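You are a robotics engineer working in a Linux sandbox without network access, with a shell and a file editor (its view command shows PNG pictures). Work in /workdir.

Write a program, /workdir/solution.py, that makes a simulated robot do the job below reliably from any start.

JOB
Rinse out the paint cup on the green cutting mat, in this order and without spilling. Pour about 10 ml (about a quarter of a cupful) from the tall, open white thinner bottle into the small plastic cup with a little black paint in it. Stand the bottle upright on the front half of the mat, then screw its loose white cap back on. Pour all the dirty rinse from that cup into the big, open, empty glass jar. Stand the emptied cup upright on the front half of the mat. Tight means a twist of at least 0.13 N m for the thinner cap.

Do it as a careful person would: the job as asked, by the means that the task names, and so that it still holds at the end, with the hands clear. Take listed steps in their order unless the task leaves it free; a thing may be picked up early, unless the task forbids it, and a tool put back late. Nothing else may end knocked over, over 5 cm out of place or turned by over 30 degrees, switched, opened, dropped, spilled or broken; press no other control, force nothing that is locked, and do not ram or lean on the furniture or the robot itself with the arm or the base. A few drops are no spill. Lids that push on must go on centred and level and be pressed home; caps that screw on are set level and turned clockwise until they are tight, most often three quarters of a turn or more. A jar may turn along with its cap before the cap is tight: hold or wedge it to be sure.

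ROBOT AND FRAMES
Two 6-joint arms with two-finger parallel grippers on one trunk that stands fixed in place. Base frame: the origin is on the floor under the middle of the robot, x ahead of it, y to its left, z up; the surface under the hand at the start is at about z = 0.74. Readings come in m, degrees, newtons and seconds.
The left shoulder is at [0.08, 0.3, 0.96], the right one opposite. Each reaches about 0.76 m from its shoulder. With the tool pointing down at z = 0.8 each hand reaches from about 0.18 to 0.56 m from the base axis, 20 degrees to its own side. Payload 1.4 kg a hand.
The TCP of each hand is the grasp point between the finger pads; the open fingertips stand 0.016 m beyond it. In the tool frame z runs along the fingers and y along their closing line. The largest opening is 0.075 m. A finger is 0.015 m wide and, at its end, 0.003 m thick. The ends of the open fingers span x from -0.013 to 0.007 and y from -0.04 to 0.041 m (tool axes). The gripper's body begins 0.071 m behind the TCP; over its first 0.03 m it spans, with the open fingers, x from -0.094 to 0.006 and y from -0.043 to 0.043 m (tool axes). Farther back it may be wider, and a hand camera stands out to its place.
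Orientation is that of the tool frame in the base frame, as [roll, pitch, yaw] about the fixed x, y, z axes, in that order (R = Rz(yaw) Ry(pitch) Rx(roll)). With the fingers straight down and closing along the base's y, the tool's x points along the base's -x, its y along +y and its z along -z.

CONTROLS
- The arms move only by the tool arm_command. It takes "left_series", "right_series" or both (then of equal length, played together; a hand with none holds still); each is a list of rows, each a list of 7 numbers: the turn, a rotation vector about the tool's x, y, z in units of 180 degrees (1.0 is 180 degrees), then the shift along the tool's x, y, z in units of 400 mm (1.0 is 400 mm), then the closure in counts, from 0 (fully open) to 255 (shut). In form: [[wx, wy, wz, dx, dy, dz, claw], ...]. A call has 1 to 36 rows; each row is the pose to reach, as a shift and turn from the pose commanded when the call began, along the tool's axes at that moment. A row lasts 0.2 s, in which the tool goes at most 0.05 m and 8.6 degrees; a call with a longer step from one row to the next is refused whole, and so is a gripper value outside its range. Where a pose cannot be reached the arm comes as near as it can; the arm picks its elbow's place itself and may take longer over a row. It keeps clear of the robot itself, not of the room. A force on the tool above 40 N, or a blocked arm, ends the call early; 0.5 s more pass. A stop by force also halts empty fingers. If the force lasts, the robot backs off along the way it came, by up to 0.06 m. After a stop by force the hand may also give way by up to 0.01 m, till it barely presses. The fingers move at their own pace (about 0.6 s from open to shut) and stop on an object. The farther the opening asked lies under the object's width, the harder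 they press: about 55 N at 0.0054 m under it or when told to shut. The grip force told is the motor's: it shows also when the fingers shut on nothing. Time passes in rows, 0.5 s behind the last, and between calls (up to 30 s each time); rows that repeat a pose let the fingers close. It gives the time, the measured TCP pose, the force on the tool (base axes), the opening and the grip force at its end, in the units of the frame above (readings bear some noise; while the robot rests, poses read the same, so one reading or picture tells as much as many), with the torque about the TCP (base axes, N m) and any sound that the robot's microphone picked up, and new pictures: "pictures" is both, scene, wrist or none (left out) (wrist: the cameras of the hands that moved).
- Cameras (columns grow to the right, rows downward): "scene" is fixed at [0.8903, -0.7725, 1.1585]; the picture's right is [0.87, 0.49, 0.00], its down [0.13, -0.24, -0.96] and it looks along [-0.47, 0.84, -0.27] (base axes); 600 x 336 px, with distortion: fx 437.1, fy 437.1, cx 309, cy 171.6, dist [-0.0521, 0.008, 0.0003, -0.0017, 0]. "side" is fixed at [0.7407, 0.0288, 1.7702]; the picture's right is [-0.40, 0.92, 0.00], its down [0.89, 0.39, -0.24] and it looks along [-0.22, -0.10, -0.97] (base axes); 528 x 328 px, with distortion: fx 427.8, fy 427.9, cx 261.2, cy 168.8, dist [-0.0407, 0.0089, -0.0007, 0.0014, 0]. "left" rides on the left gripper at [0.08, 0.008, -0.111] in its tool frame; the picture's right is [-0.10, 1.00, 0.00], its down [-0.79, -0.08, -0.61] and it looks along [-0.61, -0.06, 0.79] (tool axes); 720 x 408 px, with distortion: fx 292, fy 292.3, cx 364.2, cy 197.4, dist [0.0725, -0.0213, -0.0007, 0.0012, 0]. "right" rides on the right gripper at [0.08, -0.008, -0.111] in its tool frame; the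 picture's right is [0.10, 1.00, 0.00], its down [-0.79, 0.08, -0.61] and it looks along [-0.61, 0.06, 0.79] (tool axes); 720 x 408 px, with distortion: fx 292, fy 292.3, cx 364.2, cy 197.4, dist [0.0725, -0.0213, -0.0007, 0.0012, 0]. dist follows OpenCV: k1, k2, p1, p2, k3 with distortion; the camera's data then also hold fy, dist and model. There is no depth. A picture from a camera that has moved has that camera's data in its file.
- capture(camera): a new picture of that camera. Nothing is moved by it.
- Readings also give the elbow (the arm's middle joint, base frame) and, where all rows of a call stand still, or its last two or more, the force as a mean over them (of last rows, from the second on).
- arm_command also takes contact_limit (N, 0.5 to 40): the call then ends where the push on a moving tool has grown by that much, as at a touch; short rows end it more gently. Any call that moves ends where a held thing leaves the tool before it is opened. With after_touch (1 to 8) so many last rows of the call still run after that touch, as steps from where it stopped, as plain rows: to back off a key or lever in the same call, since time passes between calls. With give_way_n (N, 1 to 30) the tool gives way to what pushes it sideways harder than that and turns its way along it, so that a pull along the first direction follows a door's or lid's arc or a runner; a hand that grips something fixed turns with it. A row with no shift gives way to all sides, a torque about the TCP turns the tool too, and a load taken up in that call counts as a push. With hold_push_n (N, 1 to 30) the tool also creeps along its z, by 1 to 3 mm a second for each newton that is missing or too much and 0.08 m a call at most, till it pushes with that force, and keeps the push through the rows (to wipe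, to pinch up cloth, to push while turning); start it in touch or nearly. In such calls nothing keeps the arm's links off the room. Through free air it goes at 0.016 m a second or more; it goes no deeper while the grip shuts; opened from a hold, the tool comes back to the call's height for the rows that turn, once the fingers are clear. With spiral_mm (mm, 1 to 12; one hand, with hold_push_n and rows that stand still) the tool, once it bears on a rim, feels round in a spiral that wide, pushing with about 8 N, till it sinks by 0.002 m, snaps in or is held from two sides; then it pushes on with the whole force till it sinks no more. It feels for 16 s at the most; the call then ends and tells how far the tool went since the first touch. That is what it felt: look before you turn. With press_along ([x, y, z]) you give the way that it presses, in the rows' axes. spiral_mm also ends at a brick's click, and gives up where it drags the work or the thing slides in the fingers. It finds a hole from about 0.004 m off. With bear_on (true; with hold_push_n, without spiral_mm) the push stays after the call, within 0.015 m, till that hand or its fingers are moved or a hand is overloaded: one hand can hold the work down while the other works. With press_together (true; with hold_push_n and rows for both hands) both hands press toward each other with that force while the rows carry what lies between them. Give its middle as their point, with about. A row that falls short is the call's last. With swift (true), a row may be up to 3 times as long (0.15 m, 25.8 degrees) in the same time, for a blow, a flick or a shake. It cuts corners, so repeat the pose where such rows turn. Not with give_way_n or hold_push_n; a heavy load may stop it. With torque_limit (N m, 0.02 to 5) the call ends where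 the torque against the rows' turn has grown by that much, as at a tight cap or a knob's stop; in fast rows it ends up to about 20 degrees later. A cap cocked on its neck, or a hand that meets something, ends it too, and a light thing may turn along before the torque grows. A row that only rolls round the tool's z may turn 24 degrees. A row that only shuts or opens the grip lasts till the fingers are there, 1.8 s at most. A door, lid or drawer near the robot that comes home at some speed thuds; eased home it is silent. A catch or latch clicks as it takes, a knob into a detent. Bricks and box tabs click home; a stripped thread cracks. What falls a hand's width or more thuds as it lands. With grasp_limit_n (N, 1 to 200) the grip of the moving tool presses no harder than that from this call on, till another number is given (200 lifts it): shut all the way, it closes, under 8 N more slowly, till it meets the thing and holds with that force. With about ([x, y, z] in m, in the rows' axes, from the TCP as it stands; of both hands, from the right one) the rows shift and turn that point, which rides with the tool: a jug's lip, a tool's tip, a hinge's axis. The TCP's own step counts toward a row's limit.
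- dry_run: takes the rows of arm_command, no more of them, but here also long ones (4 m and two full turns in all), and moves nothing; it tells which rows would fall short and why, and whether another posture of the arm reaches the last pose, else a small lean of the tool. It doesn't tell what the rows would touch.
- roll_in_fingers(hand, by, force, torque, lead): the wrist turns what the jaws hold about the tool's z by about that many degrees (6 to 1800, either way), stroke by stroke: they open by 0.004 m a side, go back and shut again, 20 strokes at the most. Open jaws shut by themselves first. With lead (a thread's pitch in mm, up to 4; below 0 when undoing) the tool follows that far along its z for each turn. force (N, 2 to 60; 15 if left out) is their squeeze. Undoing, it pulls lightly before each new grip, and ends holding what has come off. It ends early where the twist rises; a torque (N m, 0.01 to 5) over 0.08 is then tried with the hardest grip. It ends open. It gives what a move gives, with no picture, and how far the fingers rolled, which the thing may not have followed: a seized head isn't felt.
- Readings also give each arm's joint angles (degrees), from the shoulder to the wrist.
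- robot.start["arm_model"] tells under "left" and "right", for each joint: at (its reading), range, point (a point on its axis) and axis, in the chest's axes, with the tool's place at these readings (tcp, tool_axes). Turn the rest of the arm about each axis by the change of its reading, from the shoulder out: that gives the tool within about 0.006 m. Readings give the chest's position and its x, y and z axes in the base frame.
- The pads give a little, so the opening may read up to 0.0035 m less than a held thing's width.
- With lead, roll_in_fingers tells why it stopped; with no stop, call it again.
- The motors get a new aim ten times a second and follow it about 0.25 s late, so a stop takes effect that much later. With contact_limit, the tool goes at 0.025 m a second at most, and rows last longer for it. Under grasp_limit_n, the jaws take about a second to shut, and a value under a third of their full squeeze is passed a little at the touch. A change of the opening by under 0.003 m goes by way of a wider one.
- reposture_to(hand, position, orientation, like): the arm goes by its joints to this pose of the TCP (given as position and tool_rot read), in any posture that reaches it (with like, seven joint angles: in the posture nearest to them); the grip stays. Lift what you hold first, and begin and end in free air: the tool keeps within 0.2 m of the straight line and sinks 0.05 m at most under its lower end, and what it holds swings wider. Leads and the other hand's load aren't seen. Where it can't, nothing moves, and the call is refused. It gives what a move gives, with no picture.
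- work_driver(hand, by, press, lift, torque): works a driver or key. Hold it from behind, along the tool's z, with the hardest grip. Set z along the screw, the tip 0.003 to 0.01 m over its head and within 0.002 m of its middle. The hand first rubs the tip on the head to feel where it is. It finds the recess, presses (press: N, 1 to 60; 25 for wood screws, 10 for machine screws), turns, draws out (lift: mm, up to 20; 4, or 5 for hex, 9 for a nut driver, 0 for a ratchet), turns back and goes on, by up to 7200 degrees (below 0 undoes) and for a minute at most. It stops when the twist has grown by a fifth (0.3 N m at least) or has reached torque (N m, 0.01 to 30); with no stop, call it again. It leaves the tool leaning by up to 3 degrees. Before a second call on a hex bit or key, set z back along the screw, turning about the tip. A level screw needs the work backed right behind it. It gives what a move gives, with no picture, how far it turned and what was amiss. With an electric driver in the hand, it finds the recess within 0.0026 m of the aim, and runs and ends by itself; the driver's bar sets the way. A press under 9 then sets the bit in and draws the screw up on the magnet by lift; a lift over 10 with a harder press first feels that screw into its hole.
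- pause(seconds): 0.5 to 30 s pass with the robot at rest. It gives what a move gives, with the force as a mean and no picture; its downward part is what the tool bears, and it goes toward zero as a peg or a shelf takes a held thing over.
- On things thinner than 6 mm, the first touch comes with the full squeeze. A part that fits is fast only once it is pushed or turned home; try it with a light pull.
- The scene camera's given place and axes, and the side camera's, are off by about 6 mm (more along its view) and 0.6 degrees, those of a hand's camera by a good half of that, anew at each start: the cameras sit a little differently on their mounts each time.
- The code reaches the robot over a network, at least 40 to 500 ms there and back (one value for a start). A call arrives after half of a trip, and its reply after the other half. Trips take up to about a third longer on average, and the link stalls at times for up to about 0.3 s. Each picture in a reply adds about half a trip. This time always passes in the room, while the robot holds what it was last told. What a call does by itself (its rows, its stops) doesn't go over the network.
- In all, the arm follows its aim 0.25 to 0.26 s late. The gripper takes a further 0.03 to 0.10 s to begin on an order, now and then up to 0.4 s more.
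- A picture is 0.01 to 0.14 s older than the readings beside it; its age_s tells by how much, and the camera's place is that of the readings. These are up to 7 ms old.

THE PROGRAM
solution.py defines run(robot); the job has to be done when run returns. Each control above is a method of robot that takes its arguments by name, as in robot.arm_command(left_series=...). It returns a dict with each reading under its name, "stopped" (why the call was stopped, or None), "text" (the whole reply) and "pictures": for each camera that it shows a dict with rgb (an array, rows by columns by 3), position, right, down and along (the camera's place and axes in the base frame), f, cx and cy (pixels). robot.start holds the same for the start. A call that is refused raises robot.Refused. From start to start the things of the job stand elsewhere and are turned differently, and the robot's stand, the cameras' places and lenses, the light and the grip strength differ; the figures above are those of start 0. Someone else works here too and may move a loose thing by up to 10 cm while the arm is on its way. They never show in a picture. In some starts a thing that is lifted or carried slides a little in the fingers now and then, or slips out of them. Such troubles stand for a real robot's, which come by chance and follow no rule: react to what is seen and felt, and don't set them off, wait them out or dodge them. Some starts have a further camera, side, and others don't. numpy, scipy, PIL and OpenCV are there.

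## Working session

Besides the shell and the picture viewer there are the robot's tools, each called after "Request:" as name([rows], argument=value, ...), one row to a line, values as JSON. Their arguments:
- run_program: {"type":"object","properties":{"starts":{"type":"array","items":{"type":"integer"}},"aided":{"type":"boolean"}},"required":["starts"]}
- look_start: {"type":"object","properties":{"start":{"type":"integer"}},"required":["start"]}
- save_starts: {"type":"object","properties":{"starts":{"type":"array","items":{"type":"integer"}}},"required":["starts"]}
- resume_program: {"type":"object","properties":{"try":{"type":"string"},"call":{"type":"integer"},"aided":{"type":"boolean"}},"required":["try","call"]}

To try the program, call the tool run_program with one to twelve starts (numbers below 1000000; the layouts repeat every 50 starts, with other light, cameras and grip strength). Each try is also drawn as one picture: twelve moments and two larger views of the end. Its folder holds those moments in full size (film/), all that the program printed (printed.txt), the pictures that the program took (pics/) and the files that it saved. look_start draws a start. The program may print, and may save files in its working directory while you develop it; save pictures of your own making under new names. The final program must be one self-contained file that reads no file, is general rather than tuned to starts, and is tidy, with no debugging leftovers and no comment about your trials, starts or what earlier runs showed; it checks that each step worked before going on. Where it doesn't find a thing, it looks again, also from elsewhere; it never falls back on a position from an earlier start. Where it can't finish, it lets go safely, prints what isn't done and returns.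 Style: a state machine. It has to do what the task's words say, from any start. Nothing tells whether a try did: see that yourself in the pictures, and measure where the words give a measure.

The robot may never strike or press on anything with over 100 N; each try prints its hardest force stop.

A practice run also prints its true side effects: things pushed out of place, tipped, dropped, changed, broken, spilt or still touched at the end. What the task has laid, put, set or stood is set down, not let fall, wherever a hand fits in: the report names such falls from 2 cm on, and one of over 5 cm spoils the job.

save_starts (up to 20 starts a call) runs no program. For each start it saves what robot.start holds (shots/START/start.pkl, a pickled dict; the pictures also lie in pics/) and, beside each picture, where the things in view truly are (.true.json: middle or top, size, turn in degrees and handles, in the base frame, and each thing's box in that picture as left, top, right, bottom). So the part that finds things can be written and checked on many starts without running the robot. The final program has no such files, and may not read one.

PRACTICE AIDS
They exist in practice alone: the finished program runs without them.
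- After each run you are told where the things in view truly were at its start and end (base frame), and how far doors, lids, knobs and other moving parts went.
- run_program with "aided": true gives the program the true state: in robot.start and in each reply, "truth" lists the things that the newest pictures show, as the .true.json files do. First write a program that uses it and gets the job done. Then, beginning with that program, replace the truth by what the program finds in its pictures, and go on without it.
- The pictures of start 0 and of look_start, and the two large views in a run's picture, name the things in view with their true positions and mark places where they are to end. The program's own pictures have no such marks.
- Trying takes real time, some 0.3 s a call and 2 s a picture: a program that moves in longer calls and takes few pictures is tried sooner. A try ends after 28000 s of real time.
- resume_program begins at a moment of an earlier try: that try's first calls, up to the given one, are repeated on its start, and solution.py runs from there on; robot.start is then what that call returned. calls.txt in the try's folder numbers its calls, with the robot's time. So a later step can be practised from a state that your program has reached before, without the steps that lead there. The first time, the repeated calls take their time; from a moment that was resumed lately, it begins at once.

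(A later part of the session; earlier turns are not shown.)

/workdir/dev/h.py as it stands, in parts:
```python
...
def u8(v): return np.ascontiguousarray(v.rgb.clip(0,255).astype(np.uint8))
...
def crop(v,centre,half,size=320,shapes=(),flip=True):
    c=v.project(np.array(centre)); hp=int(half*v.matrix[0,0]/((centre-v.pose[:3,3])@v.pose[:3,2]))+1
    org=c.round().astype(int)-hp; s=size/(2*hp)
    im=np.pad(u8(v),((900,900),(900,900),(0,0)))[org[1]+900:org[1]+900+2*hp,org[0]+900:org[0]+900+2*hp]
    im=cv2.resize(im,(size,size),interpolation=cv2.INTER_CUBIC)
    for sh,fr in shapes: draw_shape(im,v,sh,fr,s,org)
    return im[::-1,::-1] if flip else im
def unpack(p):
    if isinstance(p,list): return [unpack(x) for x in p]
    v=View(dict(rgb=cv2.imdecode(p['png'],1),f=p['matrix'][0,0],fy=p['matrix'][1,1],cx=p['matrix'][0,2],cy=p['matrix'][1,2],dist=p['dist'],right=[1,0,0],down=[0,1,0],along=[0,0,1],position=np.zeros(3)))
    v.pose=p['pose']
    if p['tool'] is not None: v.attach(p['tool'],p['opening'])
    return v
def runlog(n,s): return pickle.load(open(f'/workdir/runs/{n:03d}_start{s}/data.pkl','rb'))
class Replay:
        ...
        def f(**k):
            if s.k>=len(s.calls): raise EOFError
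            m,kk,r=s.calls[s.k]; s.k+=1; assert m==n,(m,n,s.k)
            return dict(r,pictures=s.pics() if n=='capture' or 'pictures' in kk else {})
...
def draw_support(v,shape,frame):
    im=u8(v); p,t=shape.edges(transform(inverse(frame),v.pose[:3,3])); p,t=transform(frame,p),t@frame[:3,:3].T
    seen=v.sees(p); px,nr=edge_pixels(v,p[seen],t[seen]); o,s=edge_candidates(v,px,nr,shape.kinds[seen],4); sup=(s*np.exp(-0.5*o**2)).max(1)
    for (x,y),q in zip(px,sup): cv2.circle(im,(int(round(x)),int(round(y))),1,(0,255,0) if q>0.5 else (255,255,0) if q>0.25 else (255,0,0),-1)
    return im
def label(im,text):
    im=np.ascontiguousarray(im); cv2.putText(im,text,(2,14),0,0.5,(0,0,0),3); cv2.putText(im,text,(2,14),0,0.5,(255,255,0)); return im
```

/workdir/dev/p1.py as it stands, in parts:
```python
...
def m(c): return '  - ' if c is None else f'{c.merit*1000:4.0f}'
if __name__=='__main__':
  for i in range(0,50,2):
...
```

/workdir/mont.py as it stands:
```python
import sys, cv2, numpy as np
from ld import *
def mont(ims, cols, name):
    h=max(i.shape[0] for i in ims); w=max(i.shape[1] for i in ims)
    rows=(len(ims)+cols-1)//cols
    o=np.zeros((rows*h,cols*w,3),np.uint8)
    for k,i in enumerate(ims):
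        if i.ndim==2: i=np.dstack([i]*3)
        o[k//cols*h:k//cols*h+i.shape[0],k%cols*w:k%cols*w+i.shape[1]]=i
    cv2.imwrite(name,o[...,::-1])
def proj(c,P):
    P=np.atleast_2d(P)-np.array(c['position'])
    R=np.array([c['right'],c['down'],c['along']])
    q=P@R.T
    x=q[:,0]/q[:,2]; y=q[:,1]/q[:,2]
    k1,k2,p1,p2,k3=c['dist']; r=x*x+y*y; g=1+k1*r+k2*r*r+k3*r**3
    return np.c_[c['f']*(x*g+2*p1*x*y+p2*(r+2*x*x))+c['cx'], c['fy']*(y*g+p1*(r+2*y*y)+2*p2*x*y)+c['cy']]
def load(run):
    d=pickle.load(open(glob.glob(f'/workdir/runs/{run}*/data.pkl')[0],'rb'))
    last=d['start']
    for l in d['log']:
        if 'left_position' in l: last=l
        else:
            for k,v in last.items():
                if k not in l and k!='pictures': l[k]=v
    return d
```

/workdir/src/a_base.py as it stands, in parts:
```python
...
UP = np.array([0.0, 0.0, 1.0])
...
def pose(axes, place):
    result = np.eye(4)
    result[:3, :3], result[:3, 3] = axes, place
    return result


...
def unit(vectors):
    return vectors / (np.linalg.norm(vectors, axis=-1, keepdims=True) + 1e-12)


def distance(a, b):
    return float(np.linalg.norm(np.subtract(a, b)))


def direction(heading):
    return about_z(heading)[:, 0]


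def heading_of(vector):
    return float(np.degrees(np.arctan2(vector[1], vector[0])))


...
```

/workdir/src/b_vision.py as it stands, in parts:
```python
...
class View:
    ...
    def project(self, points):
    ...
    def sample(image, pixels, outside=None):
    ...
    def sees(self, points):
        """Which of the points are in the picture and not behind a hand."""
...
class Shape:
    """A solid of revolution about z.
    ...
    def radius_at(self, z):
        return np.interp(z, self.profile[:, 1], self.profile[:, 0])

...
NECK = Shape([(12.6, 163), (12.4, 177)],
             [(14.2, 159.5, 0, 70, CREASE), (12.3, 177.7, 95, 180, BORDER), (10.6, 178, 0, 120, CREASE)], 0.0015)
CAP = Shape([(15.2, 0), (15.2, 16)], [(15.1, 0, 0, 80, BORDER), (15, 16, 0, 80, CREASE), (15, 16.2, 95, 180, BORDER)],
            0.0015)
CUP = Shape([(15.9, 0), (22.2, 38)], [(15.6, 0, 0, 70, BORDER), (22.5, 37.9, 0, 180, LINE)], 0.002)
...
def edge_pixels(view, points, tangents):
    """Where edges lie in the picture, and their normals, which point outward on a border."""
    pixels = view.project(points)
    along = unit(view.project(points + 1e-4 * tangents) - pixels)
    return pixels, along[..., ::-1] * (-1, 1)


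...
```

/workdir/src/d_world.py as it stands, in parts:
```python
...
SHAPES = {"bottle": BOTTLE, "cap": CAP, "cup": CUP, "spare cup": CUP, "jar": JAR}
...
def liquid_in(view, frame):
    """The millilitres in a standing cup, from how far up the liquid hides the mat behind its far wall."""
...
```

```bash
cd /workdir && for s in 1 2 7; do echo == $s; grep -E " (level|pour|SETBACK) " runs/014_start$s/log.txt | awk '{ if ($3=="level") printf "%s:%s/%s ", $1,$5,$6; else print "\n" $0}' | cut -c1-1500; done
```

```text
== 1

14 c21 pour (260, 103.73571990396486) 4.45
15:72.19/0.00 17:75.98/-2.22 18:78.80/-2.52 19:80.53/-1.44 20:80.35/-2.37 21:81.92/-0.97 22:81.75/-0.81 23:82.46/-1.13 24:83.00/0.82 25:83.07/-0.32 26:83.26/-1.28 27:84.01/1.33 28:84.04/-1.44 29:84.27/-1.28 30:84.91/0.00 31:84.97/0.33 32:85.16/-0.49 33:85.50/-0.16 34:85.88/2.52 35:85.89/2.87 36:86.64/6.51 37:72.42/0.49 39:84.62/10.43 40:72.28/0.33 42:83.33/10.63 43:72.14/0.00 45:81.62/10.23 
46 c80 SETBACK too little thinner has run into the cup

53 c94 pour (250, 103.67654003511802) 4.45
54:71.85/0.16 56:76.31/0.49 57:78.73/11.04 58:72.82/0.66 60:76.73/0.82 61:79.50/11.04 62:72.23/1.16 64:77.88/11.04 65:72.22/0.33 67:76.19/0.66 68:78.70/11.25 
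69 c121 SETBACK too little thinner has run into the cup

76 c135 pour (250, 103.68475945795801) 4.45
77:72.04/-0.49 79:76.14/-0.81 80:78.58/10.84 81:72.36/1.66 83:77.05/5.39 84:77.04/0.49 85:79.41/11.04 86:72.35/0.16 88:77.97/10.84 89:72.55/0.49 91:75.91/0.49 92:78.53/11.04 
93 c164 SETBACK too little thinner has run into the cup

100 c178 pour (250, 103.66827371508963) 4.45
101:72.10/0.33 103:75.91/0.82 104:78.81/11.04 105:72.39/0.16 107:77.30/0.33 108:79.18/11.04 109:72.28/-0.49 111:77.85/11.04 112:72.30/-0.32 114:75.87/-0.81 115:78.83/11.04 
116 c205 SETBACK too little thinner has run into the cup

123 c219 pour (250, 103.69878043222619) 4.45
124:72.14/2.18 126:76.17/1.33 127:78.60/10.84 128:72.54/0.33 130:76.95/11.25 131:72.36/0.49 133:75.38/0.66 134:78.28/10.63 135:72.41/1.50 137:76.63/0.33 138:79.25/4.29 139:79.28/4.83 140:81.00/4.29 141:81.81/4.47 142:82.41/4.47 143:83.14/4.65 144:83.43/4.65 145:83.87/4.11 146:84.52/4.47 147:84.86/4.11 148:85.18/4.11 149:85.84/4.65 150:86.28/0.33 151:86.69/-0.16 152:87.36/1.83 153:87.35/-2.06 154:87.51/-2.37 155:88.23/-2.37 156:88.37/-2.52 157:88.98/-2.22 158:89.41/-2.06 159:90.14/-2.22 160:90.29/-2.52 161:91.06/-2.37 
162 c291 SETBACK no thinner is seen running into the cup

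169 c305 pour (250, 103.69059455505588) 4.45
170:71.99/-2.68 172:76.09/-2.52 173:79.09/-0.97 174:78.89/23.79 175:72.36/-2.52 177:77.06/22.55 178:72.04/24.55 
198 c351 SETBACK the bottle is no longer where it stood

200 c351 SETBACK there is no free way for the left arm

202 c351 SETBACK there is no free way for the left arm

204 c351 SETBACK there is no free way for the left arm

206 c351 SETBACK there is no free way for the left arm

208 c351 SETBACK there is no free way for the left arm

210 c351 SETBACK there is no free way for the left arm
== 2

13 c20 pour (240, 112.999975984027) 4.45
14:72.02/0.33 16:75.94/0.66 17:78.82/0.33 18:80.51/0.82 19:81.86/0.66 20:82.96/0.99 21:83.01/0.99 22:83.13/0.82 23:84.27/0.99 24:84.27/1.16 25:84.76/0.82 26:85.25/1.50 27:85.77/1.16 28:86.38/3.57 29:86.23/5.20 30:86.20/8.43 31:71.99/6.32 33:84.31/8.63 34:72.09/6.13 36:82.73/8.63 37:72.20/6.51 39:81.56/8.63 
40 c69 SETBACK too little thinner has run into the cup

47 c83 pour (240, 112.97535703884874) 4.45
48:72.05/6.69 50:76.19/6.32 51:78.93/8.63 52:72.48/6.32 54:77.01/6.51 55:79.36/8.63 56:72.11/6.32 58:78.00/9.02 59:72.37/6.13 61:75.90/6.51 62:78.71/8.43 
63 c110 SETBACK too little thinner has run into the cup

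70 c124 pour (240, 112.9662537404899) 4.45
71:72.20/5.94 73:76.26/6.32 74:78.74/8.63 75:72.44/6.88 77:76.76/6.32 78:79.40/8.43 79:72.28/6.32 81:77.88/8.82 82:72.03/6.13 84:76.40/6.13 85:78.96/8.63 
86 c151 SETBACK too little thinner has run into the cup

93 c165 pour (240, 112.98255108179544) 4.45
94:72.05/5.94 96:76.24/5.76 97:78.64/8.63 98:72.41/5.76 100:77.05/8.43 101:72.24/3.75 103:75.40/3.75 104:78.15/2.87 105:80.33/3.22 106:81.63/3.57 107:82.67/3.22 108:82.74/3.57 109:83.20/3.22 110:83.78/3.22 111:84.26/3.40 112:84.90/3.40 113:85.12/3.05 114:85.83/3.75 115:85.80/5.39 116:85.87/5.57 117:85.91/5.94 118:86.61/5.76 119:86.96/8.43 120:72.02/8.63 
== 7

14 c21 pour (240, 74.39328389961061) 3.97
15:72.00/-1.73 17:75.79/-3.53 18:78.83/-3.82 19:80.43/-3.82 20:81.85/-3.97 21:82.14/-3.97 22:83.00/-3.97 23:83.64/-3.97 24:83.65/-3.97 25:84.41/-3.97 26:85.03/-3.97 27:85.24/-3.97 28:85.66/-3.97 29:86.16/1.98 30:86.15/4.78 31:86.16/7.37 32:72.16/11.32 
53 c87 SETBACK the bottle is no longer where it stood

55 c87 SETBACK there is no free way for the left arm

57 c87 SETBACK there is no free way for the left arm

59 c87 SETBACK there is no free way for the left arm

61 c87 SETBACK there is no free way for the left arm

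63 c87 SETBACK there is no free way for the left arm

65 c87 SETBACK there is no free way for the left arm

67 c87 SETBACK there is no free way for the left arm

69 c87 SETBACK there is no free way for the left arm

71 c87 SETBACK there is no free way for the left arm

73 c87 SETBACK there is no free way for the left arm

75 c87 SETBACK there is no free way for the left arm
```

```bash
cd /workdir && cat > dev/m1.py <<'E'
from h import *
import sys
ims=[]
for s,idx in ((1,[13,15,23,36,37,39,57,58]),(2,[12,14,23,29,30,31,33,34]),(8,[12,14,22,30,32,33,35,36]),(7,[13,15,22,28,29,30,31,32])):
    d=runlog(14,s)
    for i in idx:
        l=d['log'][i]; v=unpack(l['view']); f=l['frame']
        e=v.pose[:3,3]-f[:3,3]
        ims.append(label(crop(v,f[:3,3]+0.025*UP,0.04,230),f"{s}:{i} {liquid_in(v,f):.1f} el{np.degrees(np.arcsin(unit(e)[2])):.0f} d{np.linalg.norm(e):.2f}"))
mont(ims,8,'/workdir/v/a.png')
E
rm -f v/a.png; cd dev && python3 m1.py
```

```text
(no output)
```

View /workdir/v/a.png

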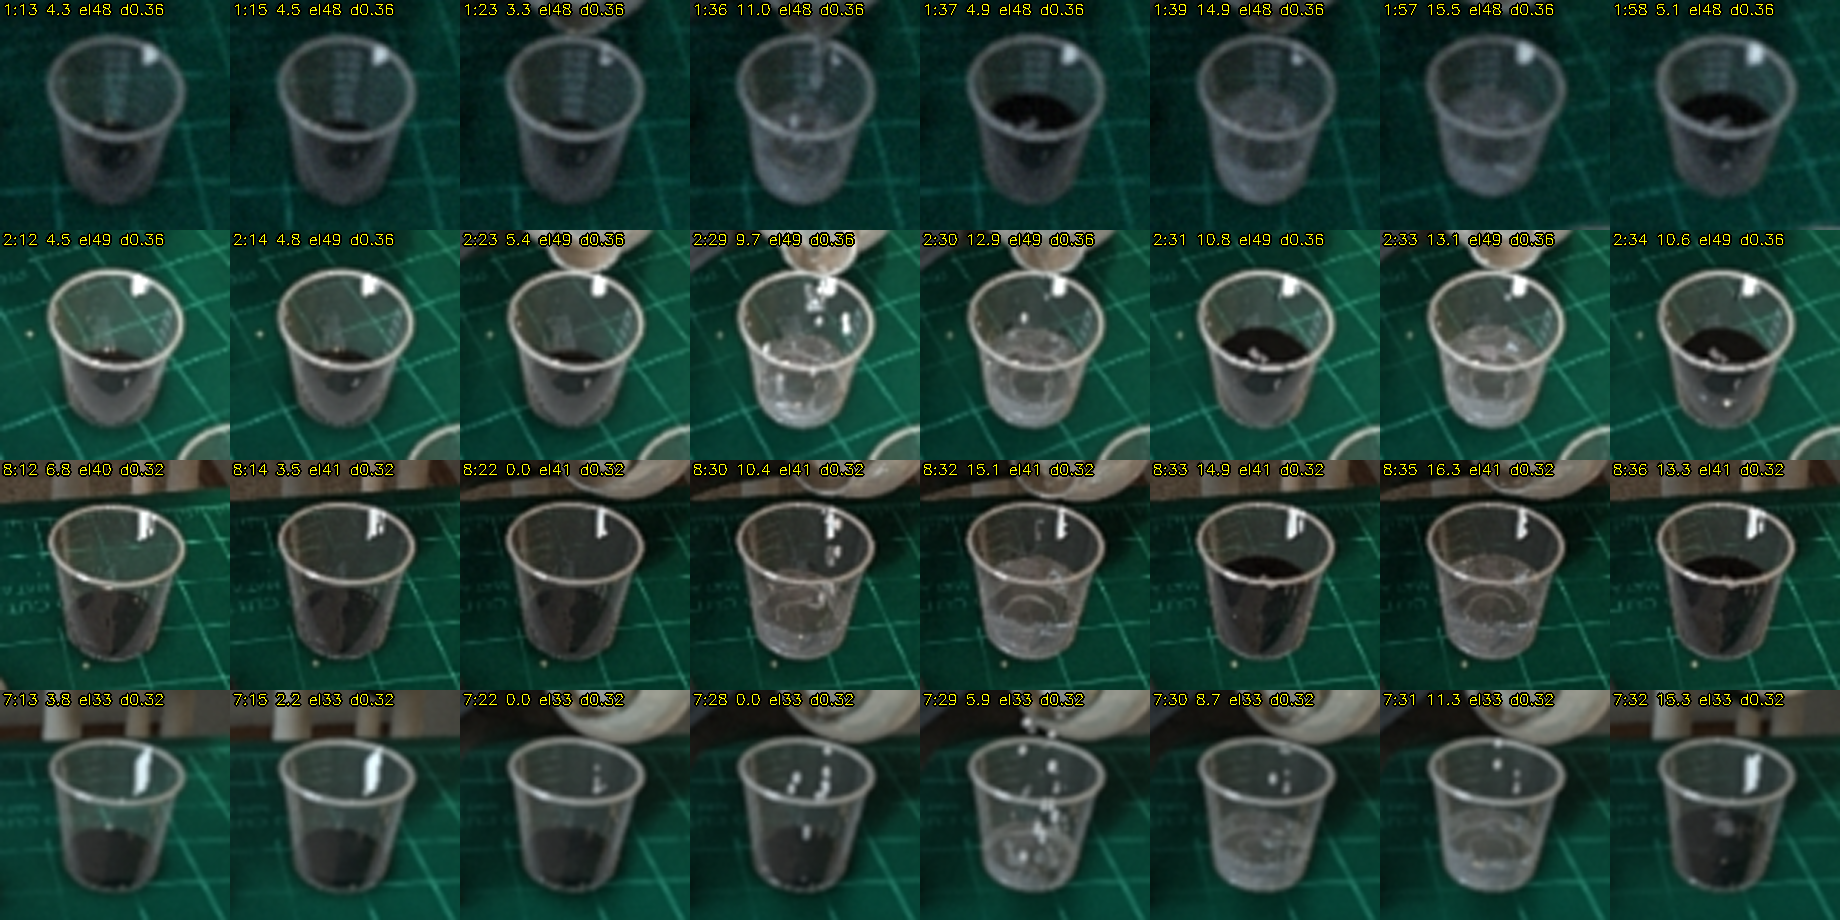

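```bash
cd /workdir && cat > dev/m2.py <<'E'
from h import *
def liquid2(view, frame, dbg=None):
    middle, eye, step = frame[:3, 3], view.pose[:3, 3], 0.0001
    levels = np.arange(-0.002, 0.034, step)
    radii = CUP.radius_at(levels) - 0.0009
    wall = np.array([direction(heading_of(middle - eye) + aside) for aside in range(-66, 67, 3)])
    points = middle + radii[:, None, None] * wall + levels[:, None, None] * UP
    pixels, normals = edge_pixels(view, points, np.cross(UP, wall))
    inside, outside = (view.sample(view.smooth[..., 1], pixels + side * normals) + 6 for side in (-1, 1))
    rim = view.project(middle + CUP.height * UP + 0.0225*np.array([direction(h) for h in range(0, 360, 2)]))
    apart = cKDTree(rim).query(pixels)[0]
    scale = view.matrix[0, 0] / distance(eye, middle)
    usable = np.clip(apart - 2.2 - 0.001 * scale, 0, 1) * view.sees(points)
    contrast = (np.clip((outside - inside) / (outside + inside), -0.3, 0.3) * usable).sum(1) / (usable.sum(1) + 8)
    contrast2 = (np.clip(outside - inside,-30,30) * usable).sum(1) / (usable.sum(1) + 1)
    k = contrast.argmax()
    near=np.abs(levels-levels[k])<0.002
    k2=(contrast2*near).argmax()
    if dbg is not None:
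        im=np.zeros((180,100,3),np.uint8)
        for j in range(0,360,2): cv2.circle(im,(int(30+contrast[j]*250),179-j//2),0,(255,255,255)); cv2.circle(im,(int(30+contrast2[j]*2),179-j//2),0,(255,100,100))
        dbg.append((im,levels[k2]))
    vol=lambda k: float(1e6 * np.pi * step * (radii[30:k] ** 2).sum())
    return vol(k),vol(k2),contrast[k]
if __name__=='__main__':
  ims=[]
  for n,s in ((14,1),(14,2),(14,8),(14,7),(10,0),(10,2),(10,3)):
    d=runlog(n,s); out=[];seen=[]
    for i,l in enumerate(d['log']):
        if l['label']=='level' and (n==10 or l['args'][1]<74) or l['label']=='confirm' and l['args'][0]=='cup':
            v=unpack(l['view']); f=l['frame']; dbg=[]
            a,b,c=liquid2(v,f,dbg); out.append(f"{i}{l['label'][0]}:{a:.1f}/{b:.1f}({c:.2f})")
            if n==14 and (not seen or abs(seen[-1]-b)>1.0):
                seen.append(b); h=dbg[0][1]*1000
                arc=Shape([(10,0),(10,4)],[(CUP.radius_at(h/1000)*1000-0.9,h,110,180,0)],0.004)
                im=np.ascontiguousarray(crop(v,f[:3,3]+0.02*UP,0.033,180,[(arc,f)])); ims.append(label(np.hstack([im,dbg[0][0]]),f"{s}:{i} {b:.1f} {c:.2f}"))
    print(n,s,*out)
  mont(ims,6,'/workdir/v/a.png')
E
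rm -f v/a.png; cd dev && python3 m2.py
```

```text
14 1 13c:3.2/3.2(0.12) 15l:3.4/3.4(0.15) 37l:13.3/13.4(0.25) 40l:12.9/13.7(0.25) 43l:13.0/13.7(0.25) 52c:13.9/13.7(0.25) 54l:13.5/13.7(0.25) 58l:13.7/13.7(0.25) 62l:13.8/14.1(0.25) 65l:13.2/13.7(0.25) 75c:13.7/13.9(0.25) 77l:13.6/13.8(0.25) 81l:14.0/13.8(0.25) 86l:13.6/13.8(0.25) 89l:13.5/13.8(0.25) 99c:13.9/13.7(0.25) 101l:13.5/14.1(0.25) 105l:13.5/14.0(0.25) 109l:13.4/14.0(0.25) 112l:12.9/14.1(0.25) 122c:13.9/13.9(0.24) 124l:13.7/14.0(0.25) 128l:13.8/13.8(0.25) 131l:13.7/13.9(0.25) 135l:13.9/13.8(0.25) 168c:33.1/33.3(0.22) 170l:33.2/33.3(0.21) 175l:33.1/33.3(0.22) 178l:33.1/33.3(0.22)
14 2 12c:2.8/3.5(0.16) 14l:3.3/3.5(0.17) 31l:12.1/12.4(0.25) 34l:11.6/12.0(0.25) 37l:11.7/12.2(0.25) 46c:11.5/11.9(0.25) 48l:11.9/12.3(0.25) 52l:11.5/11.8(0.25) 56l:11.6/11.8(0.25) 59l:11.7/11.9(0.25) 69c:11.7/12.2(0.25) 71l:11.9/12.4(0.25) 75l:11.3/11.8(0.25) 79l:11.7/11.8(0.25) 82l:11.7/12.1(0.25) 92c:12.5/13.0(0.25) 94l:12.1/12.4(0.25) 98l:11.8/12.3(0.25) 101l:13.4/13.5(0.25) 120l:20.8/20.8(0.25) 175c:19.3/19.8(0.25) 176c:20.7/20.7(0.18) 178c:20.8/21.0(0.19) 193c:0.0/0.0(0.19) 195c:0.0/0.0(0.24)
14 8 12c:3.7/4.1(0.12) 14l:3.7/4.1(0.13) 33l:15.4/15.3(0.24) 36l:15.6/15.3(0.24) 39l:15.4/15.3(0.24) 48c:15.5/15.2(0.24) 50l:15.4/15.7(0.17) 101c:15.1/15.3(0.25) 102c:14.9/15.1(0.13) 105c:15.4/15.5(0.14) 148c:0.0/0.0(0.20) 150c:0.0/0.0(0.24)
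14 7 13c:3.5/3.9(0.14) 15l:3.7/3.9(0.13) 32l:10.1/10.6(0.11)
10 0 12c:3.8/3.9(0.14) 15l:3.5/3.7(0.13) 16l:3.5/3.7(0.13) 17l:3.6/3.7(0.13) 18l:3.6/3.7(0.13) 19l:3.6/3.7(0.14) 20l:3.6/3.8(0.14) 21l:3.6/3.7(0.14) 22l:3.6/3.8(0.14) 23l:3.7/3.8(0.14) 24l:3.7/3.7(0.14) 25l:3.7/3.7(0.14) 26l:3.6/3.7(0.14) 27l:3.6/3.8(0.15) 28l:3.6/3.8(0.13) 29l:3.6/3.8(0.13) 30l:3.7/3.9(0.13) 31l:3.8/3.9(0.12) 32l:3.8/3.9(0.12) 33l:3.8/3.9(0.13) 34l:3.7/3.9(0.12) 35l:17.6/18.1(0.05) 36l:2.9/2.9(0.04) 37l:10.4/10.7(0.11)
10 2 12c:3.6/3.9(0.11) 15l:3.6/4.0(0.10) 16l:3.6/4.0(0.10) 17l:3.6/4.0(0.10) 18l:3.7/4.1(0.11) 19l:3.6/3.8(0.11) 20l:3.6/3.8(0.10) 21l:3.6/3.6(0.10) 22l:3.6/4.1(0.11) 23l:3.7/3.9(0.11) 24l:3.7/4.1(0.10) 25l:3.6/3.8(0.11) 26l:3.6/4.0(0.10) 27l:3.6/4.0(0.11) 28l:3.6/3.9(0.10) 29l:3.6/4.1(0.10) 30l:3.6/3.8(0.10) 31l:3.6/4.1(0.10) 32l:3.6/4.1(0.10) 33l:3.6/3.9(0.10) 34l:3.7/4.1(0.10) 35l:3.7/4.1(0.10) 36l:1.0/1.2(0.05) 37l:0.3/0.3(0.05) 38l:1.7/1.8(0.07) 39l:2.9/3.0(0.08) 40l:3.2/3.4(0.08) 41l:15.1/15.6(0.24)
10 3 11c:3.4/3.6(0.15) 14l:3.3/3.6(0.16) 15l:3.5/3.7(0.16) 16l:3.3/3.8(0.16) 17l:3.4/3.8(0.16) 18l:3.5/3.8(0.16) 19l:3.6/3.8(0.16) 20l:3.6/3.7(0.16) 21l:3.7/3.8(0.16) 22l:3.5/3.7(0.16) 23l:3.7/3.7(0.15) 24l:3.7/3.8(0.16) 25l:3.7/3.8(0.17) 26l:3.7/3.7(0.16) 27l:3.7/3.7(0.16) 28l:3.6/3.6(0.14) 29l:2.5/2.7(0.11) 30l:2.5/2.6(0.11) 31l:2.4/2.5(0.10) 32l:3.9/3.8(0.12) 33l:4.1/4.1(0.11) 34l:16.4/16.8(0.06) 35l:17.8/17.8(0.05) 36l:5.5/5.5(0.06) 37l:16.9/16.9(0.05) 38l:12.1/12.7(0.13)
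```

View /workdir/v/a.png

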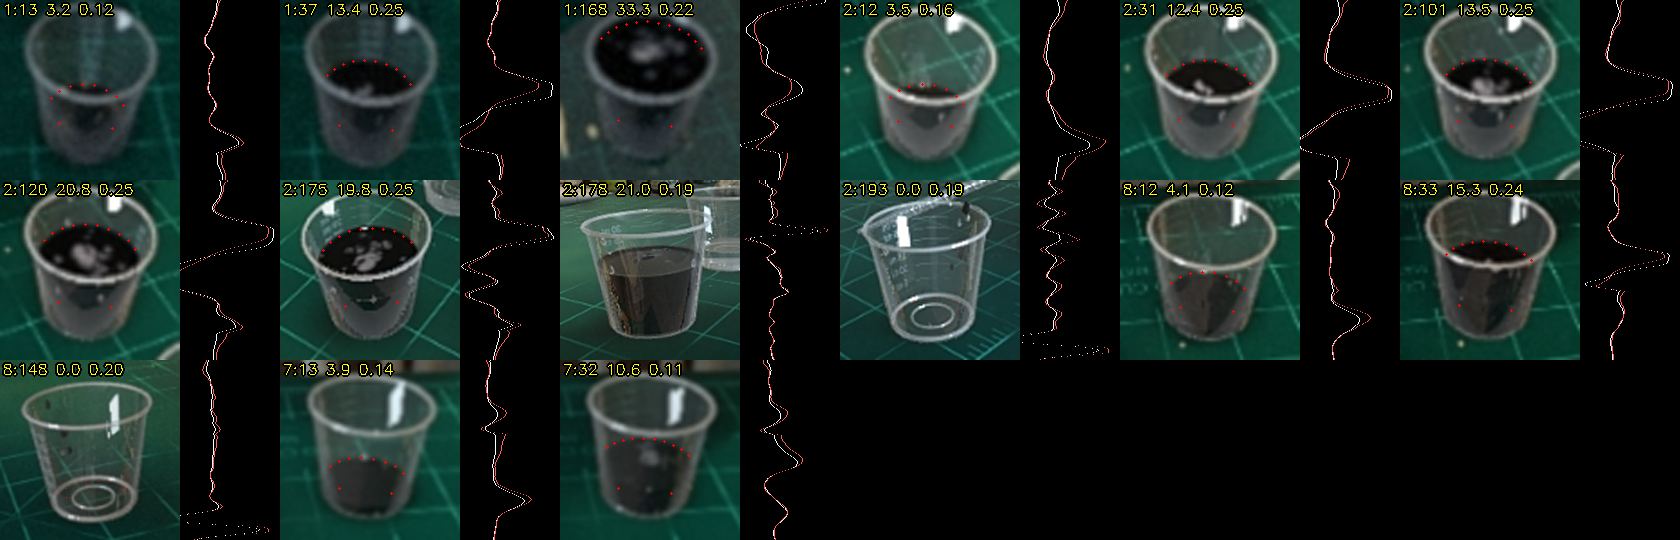

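```bash
cd /workdir && sed -n '34,56p' runs/014_start7/log.txt | cut -c1-150; sed -n '181,200p' runs/014_start1/log.txt | cut -c1-150; grep -E "confirm jar|capped|left" runs/014_start2/log.txt | cut -c1-100; cat > dev/m3.py <<'E'
from h import *
import sys
ims=[]
for a in sys.argv[1:]:
    n,s,i=map(int,a.split(':')); l=runlog(n,s)['log'][i]; vs=unpack(l['view'])
    for v in (vs if isinstance(vs,list) else [vs]):
        sh=SHAPES.get(l['args'][0]) if l['args'] and isinstance(l['args'][0],str) else dict(capped=CAP,seat=CAP,neck=NECK,level=CUP,left=CUP).get(l['label'])
        ims.append(label((draw_support(v,sh,l['frame']) if sh and 'frame' in l else u8(v))[::-1,::-1],a+' '+l['text'][:60]))
mont(ims,2,'/workdir/v/a.png')
E
rm -f v/a.png; cd dev; python3 m3.py 14:7:52 14:1:197 14:8:110 14:8:99
```

```text
33 c60 grip bottle 0.60 58.00 [-1.4 -0.7 5.3 0.1 -4.0 -0.3] [0.60 0.61 0.61 0.40 0.38 0.39 0.31]
34 c60 STATE stand_bottle 21.45
35 c61 site bottle [504.0 -42.0]
36 c63 grip bottle 0.57 58.00 [-0.14 0.03 0.24 -0.01 -0.23 0.02] [0.57 0.57 0.57 0.33 0.31 0.31 0.30]
37 c64 down [-0.3 0.7 9.2] 0.40 [2.7 -1.8 -0.5]
38 c65 down [1.8 -1.6 1.7] 0.53 [0.50 0.20 0.90]
39 c66 down [3.2 -3.6 0.9] 1.24 [-2.9 2.1 2.3]
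40 c69 confirm bottle False 0.49 [0.28 0.47 0.96]
41 c70 STATE take_cap 26.38
42 c72 confirm cap True 0.84 [0.36 -0.23 0.26]
43 c74 confirm cap True 0.79 [-0.25 -0.10 0.26]
44 c75 settle [2.5 -0.1 4.3] [0.13 -0.47 0.05]
45 c76 settle [2.8 0.6 4.5] [0.28 -0.74 -0.05]
46 c77 settle [0.08 -0.30 -0.67] [0.01 0.08 -0.07]
47 c78 confirm cap True 0.65 [0.30 0.37 -0.06]
48 c79 grasped cap 29.50
49 c81 grip cap 0.63 29.50 [0.11 0.39 0.10 -0.48 0.33 0.35] [0.63 0.63]
50 c82 STATE steady_bottle 27.12
51 c85 confirm bottle True 0.68 [-0.7 2.0 0.6]
52 c87 confirm bottle False 0.36 [-1.5 -0.1 0.4]
53 c87 SETBACK the bottle is no longer where it stood
54 c87 STATE recover 27.44
55 c87 SETBACK there is no free way for the left arm
180 c325 STATE stand_bottle 60.55
181 c326 site bottle [456.0 -9.0]
182 c328 grip bottle 0.51 59.60 [-0.7 -0.1 1.3 0.0 -0.5 -0.0] [0.51 0.51 0.51 0.34 0.35 0.35 0.28]
183 c329 down [-2.7 0.2 6.1] 0.28 [-0.6 -0.5 1.1]
184 c330 down [1.5 -2.1 1.1] 0.44 [-3.6 1.7 1.3]
185 c331 down [4.4 -4.6 0.8] 1.51 [-1.2 1.2 -0.6]
186 c334 confirm bottle False 0.49 [0.5 1.1 0.3]
187 c335 STATE take_cap 75.11
188 c337 confirm cap True 0.75 [-0.11 -0.06 0.33]
189 c339 confirm cap True 0.75 [-0.14 0.23 0.43]
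190 c340 settle [-3.7 1.2 -0.4] [-0.26 0.44 0.06]
191 c341 settle [0.7 1.4 0.8] [0.02 -0.17 -0.08]
192 c342 confirm cap True 0.76 [0.28 0.05 0.18]
193 c343 grasped cap 29.60
194 c345 grip cap 0.69 29.60 [-1.3 0.2 0.1 -0.3 0.2 0.2] [0.69 0.69]
195 c346 STATE steady_bottle 75.79
196 c349 confirm bottle True 0.74 [0.0 1.4 0.6]
197 c351 confirm bottle False 0.41 [-0.3 2.0 -1.3]
198 c351 SETBACK the bottle is no longer where it stood
199 c351 STATE recover 76.17
173 c296 capped 0.62 [-0.5 0.1 165.6] 4.07
183 c313 confirm jar True 0.45 [0.06 0.55 0.06]
196 c333 left 1.78 1.92
```

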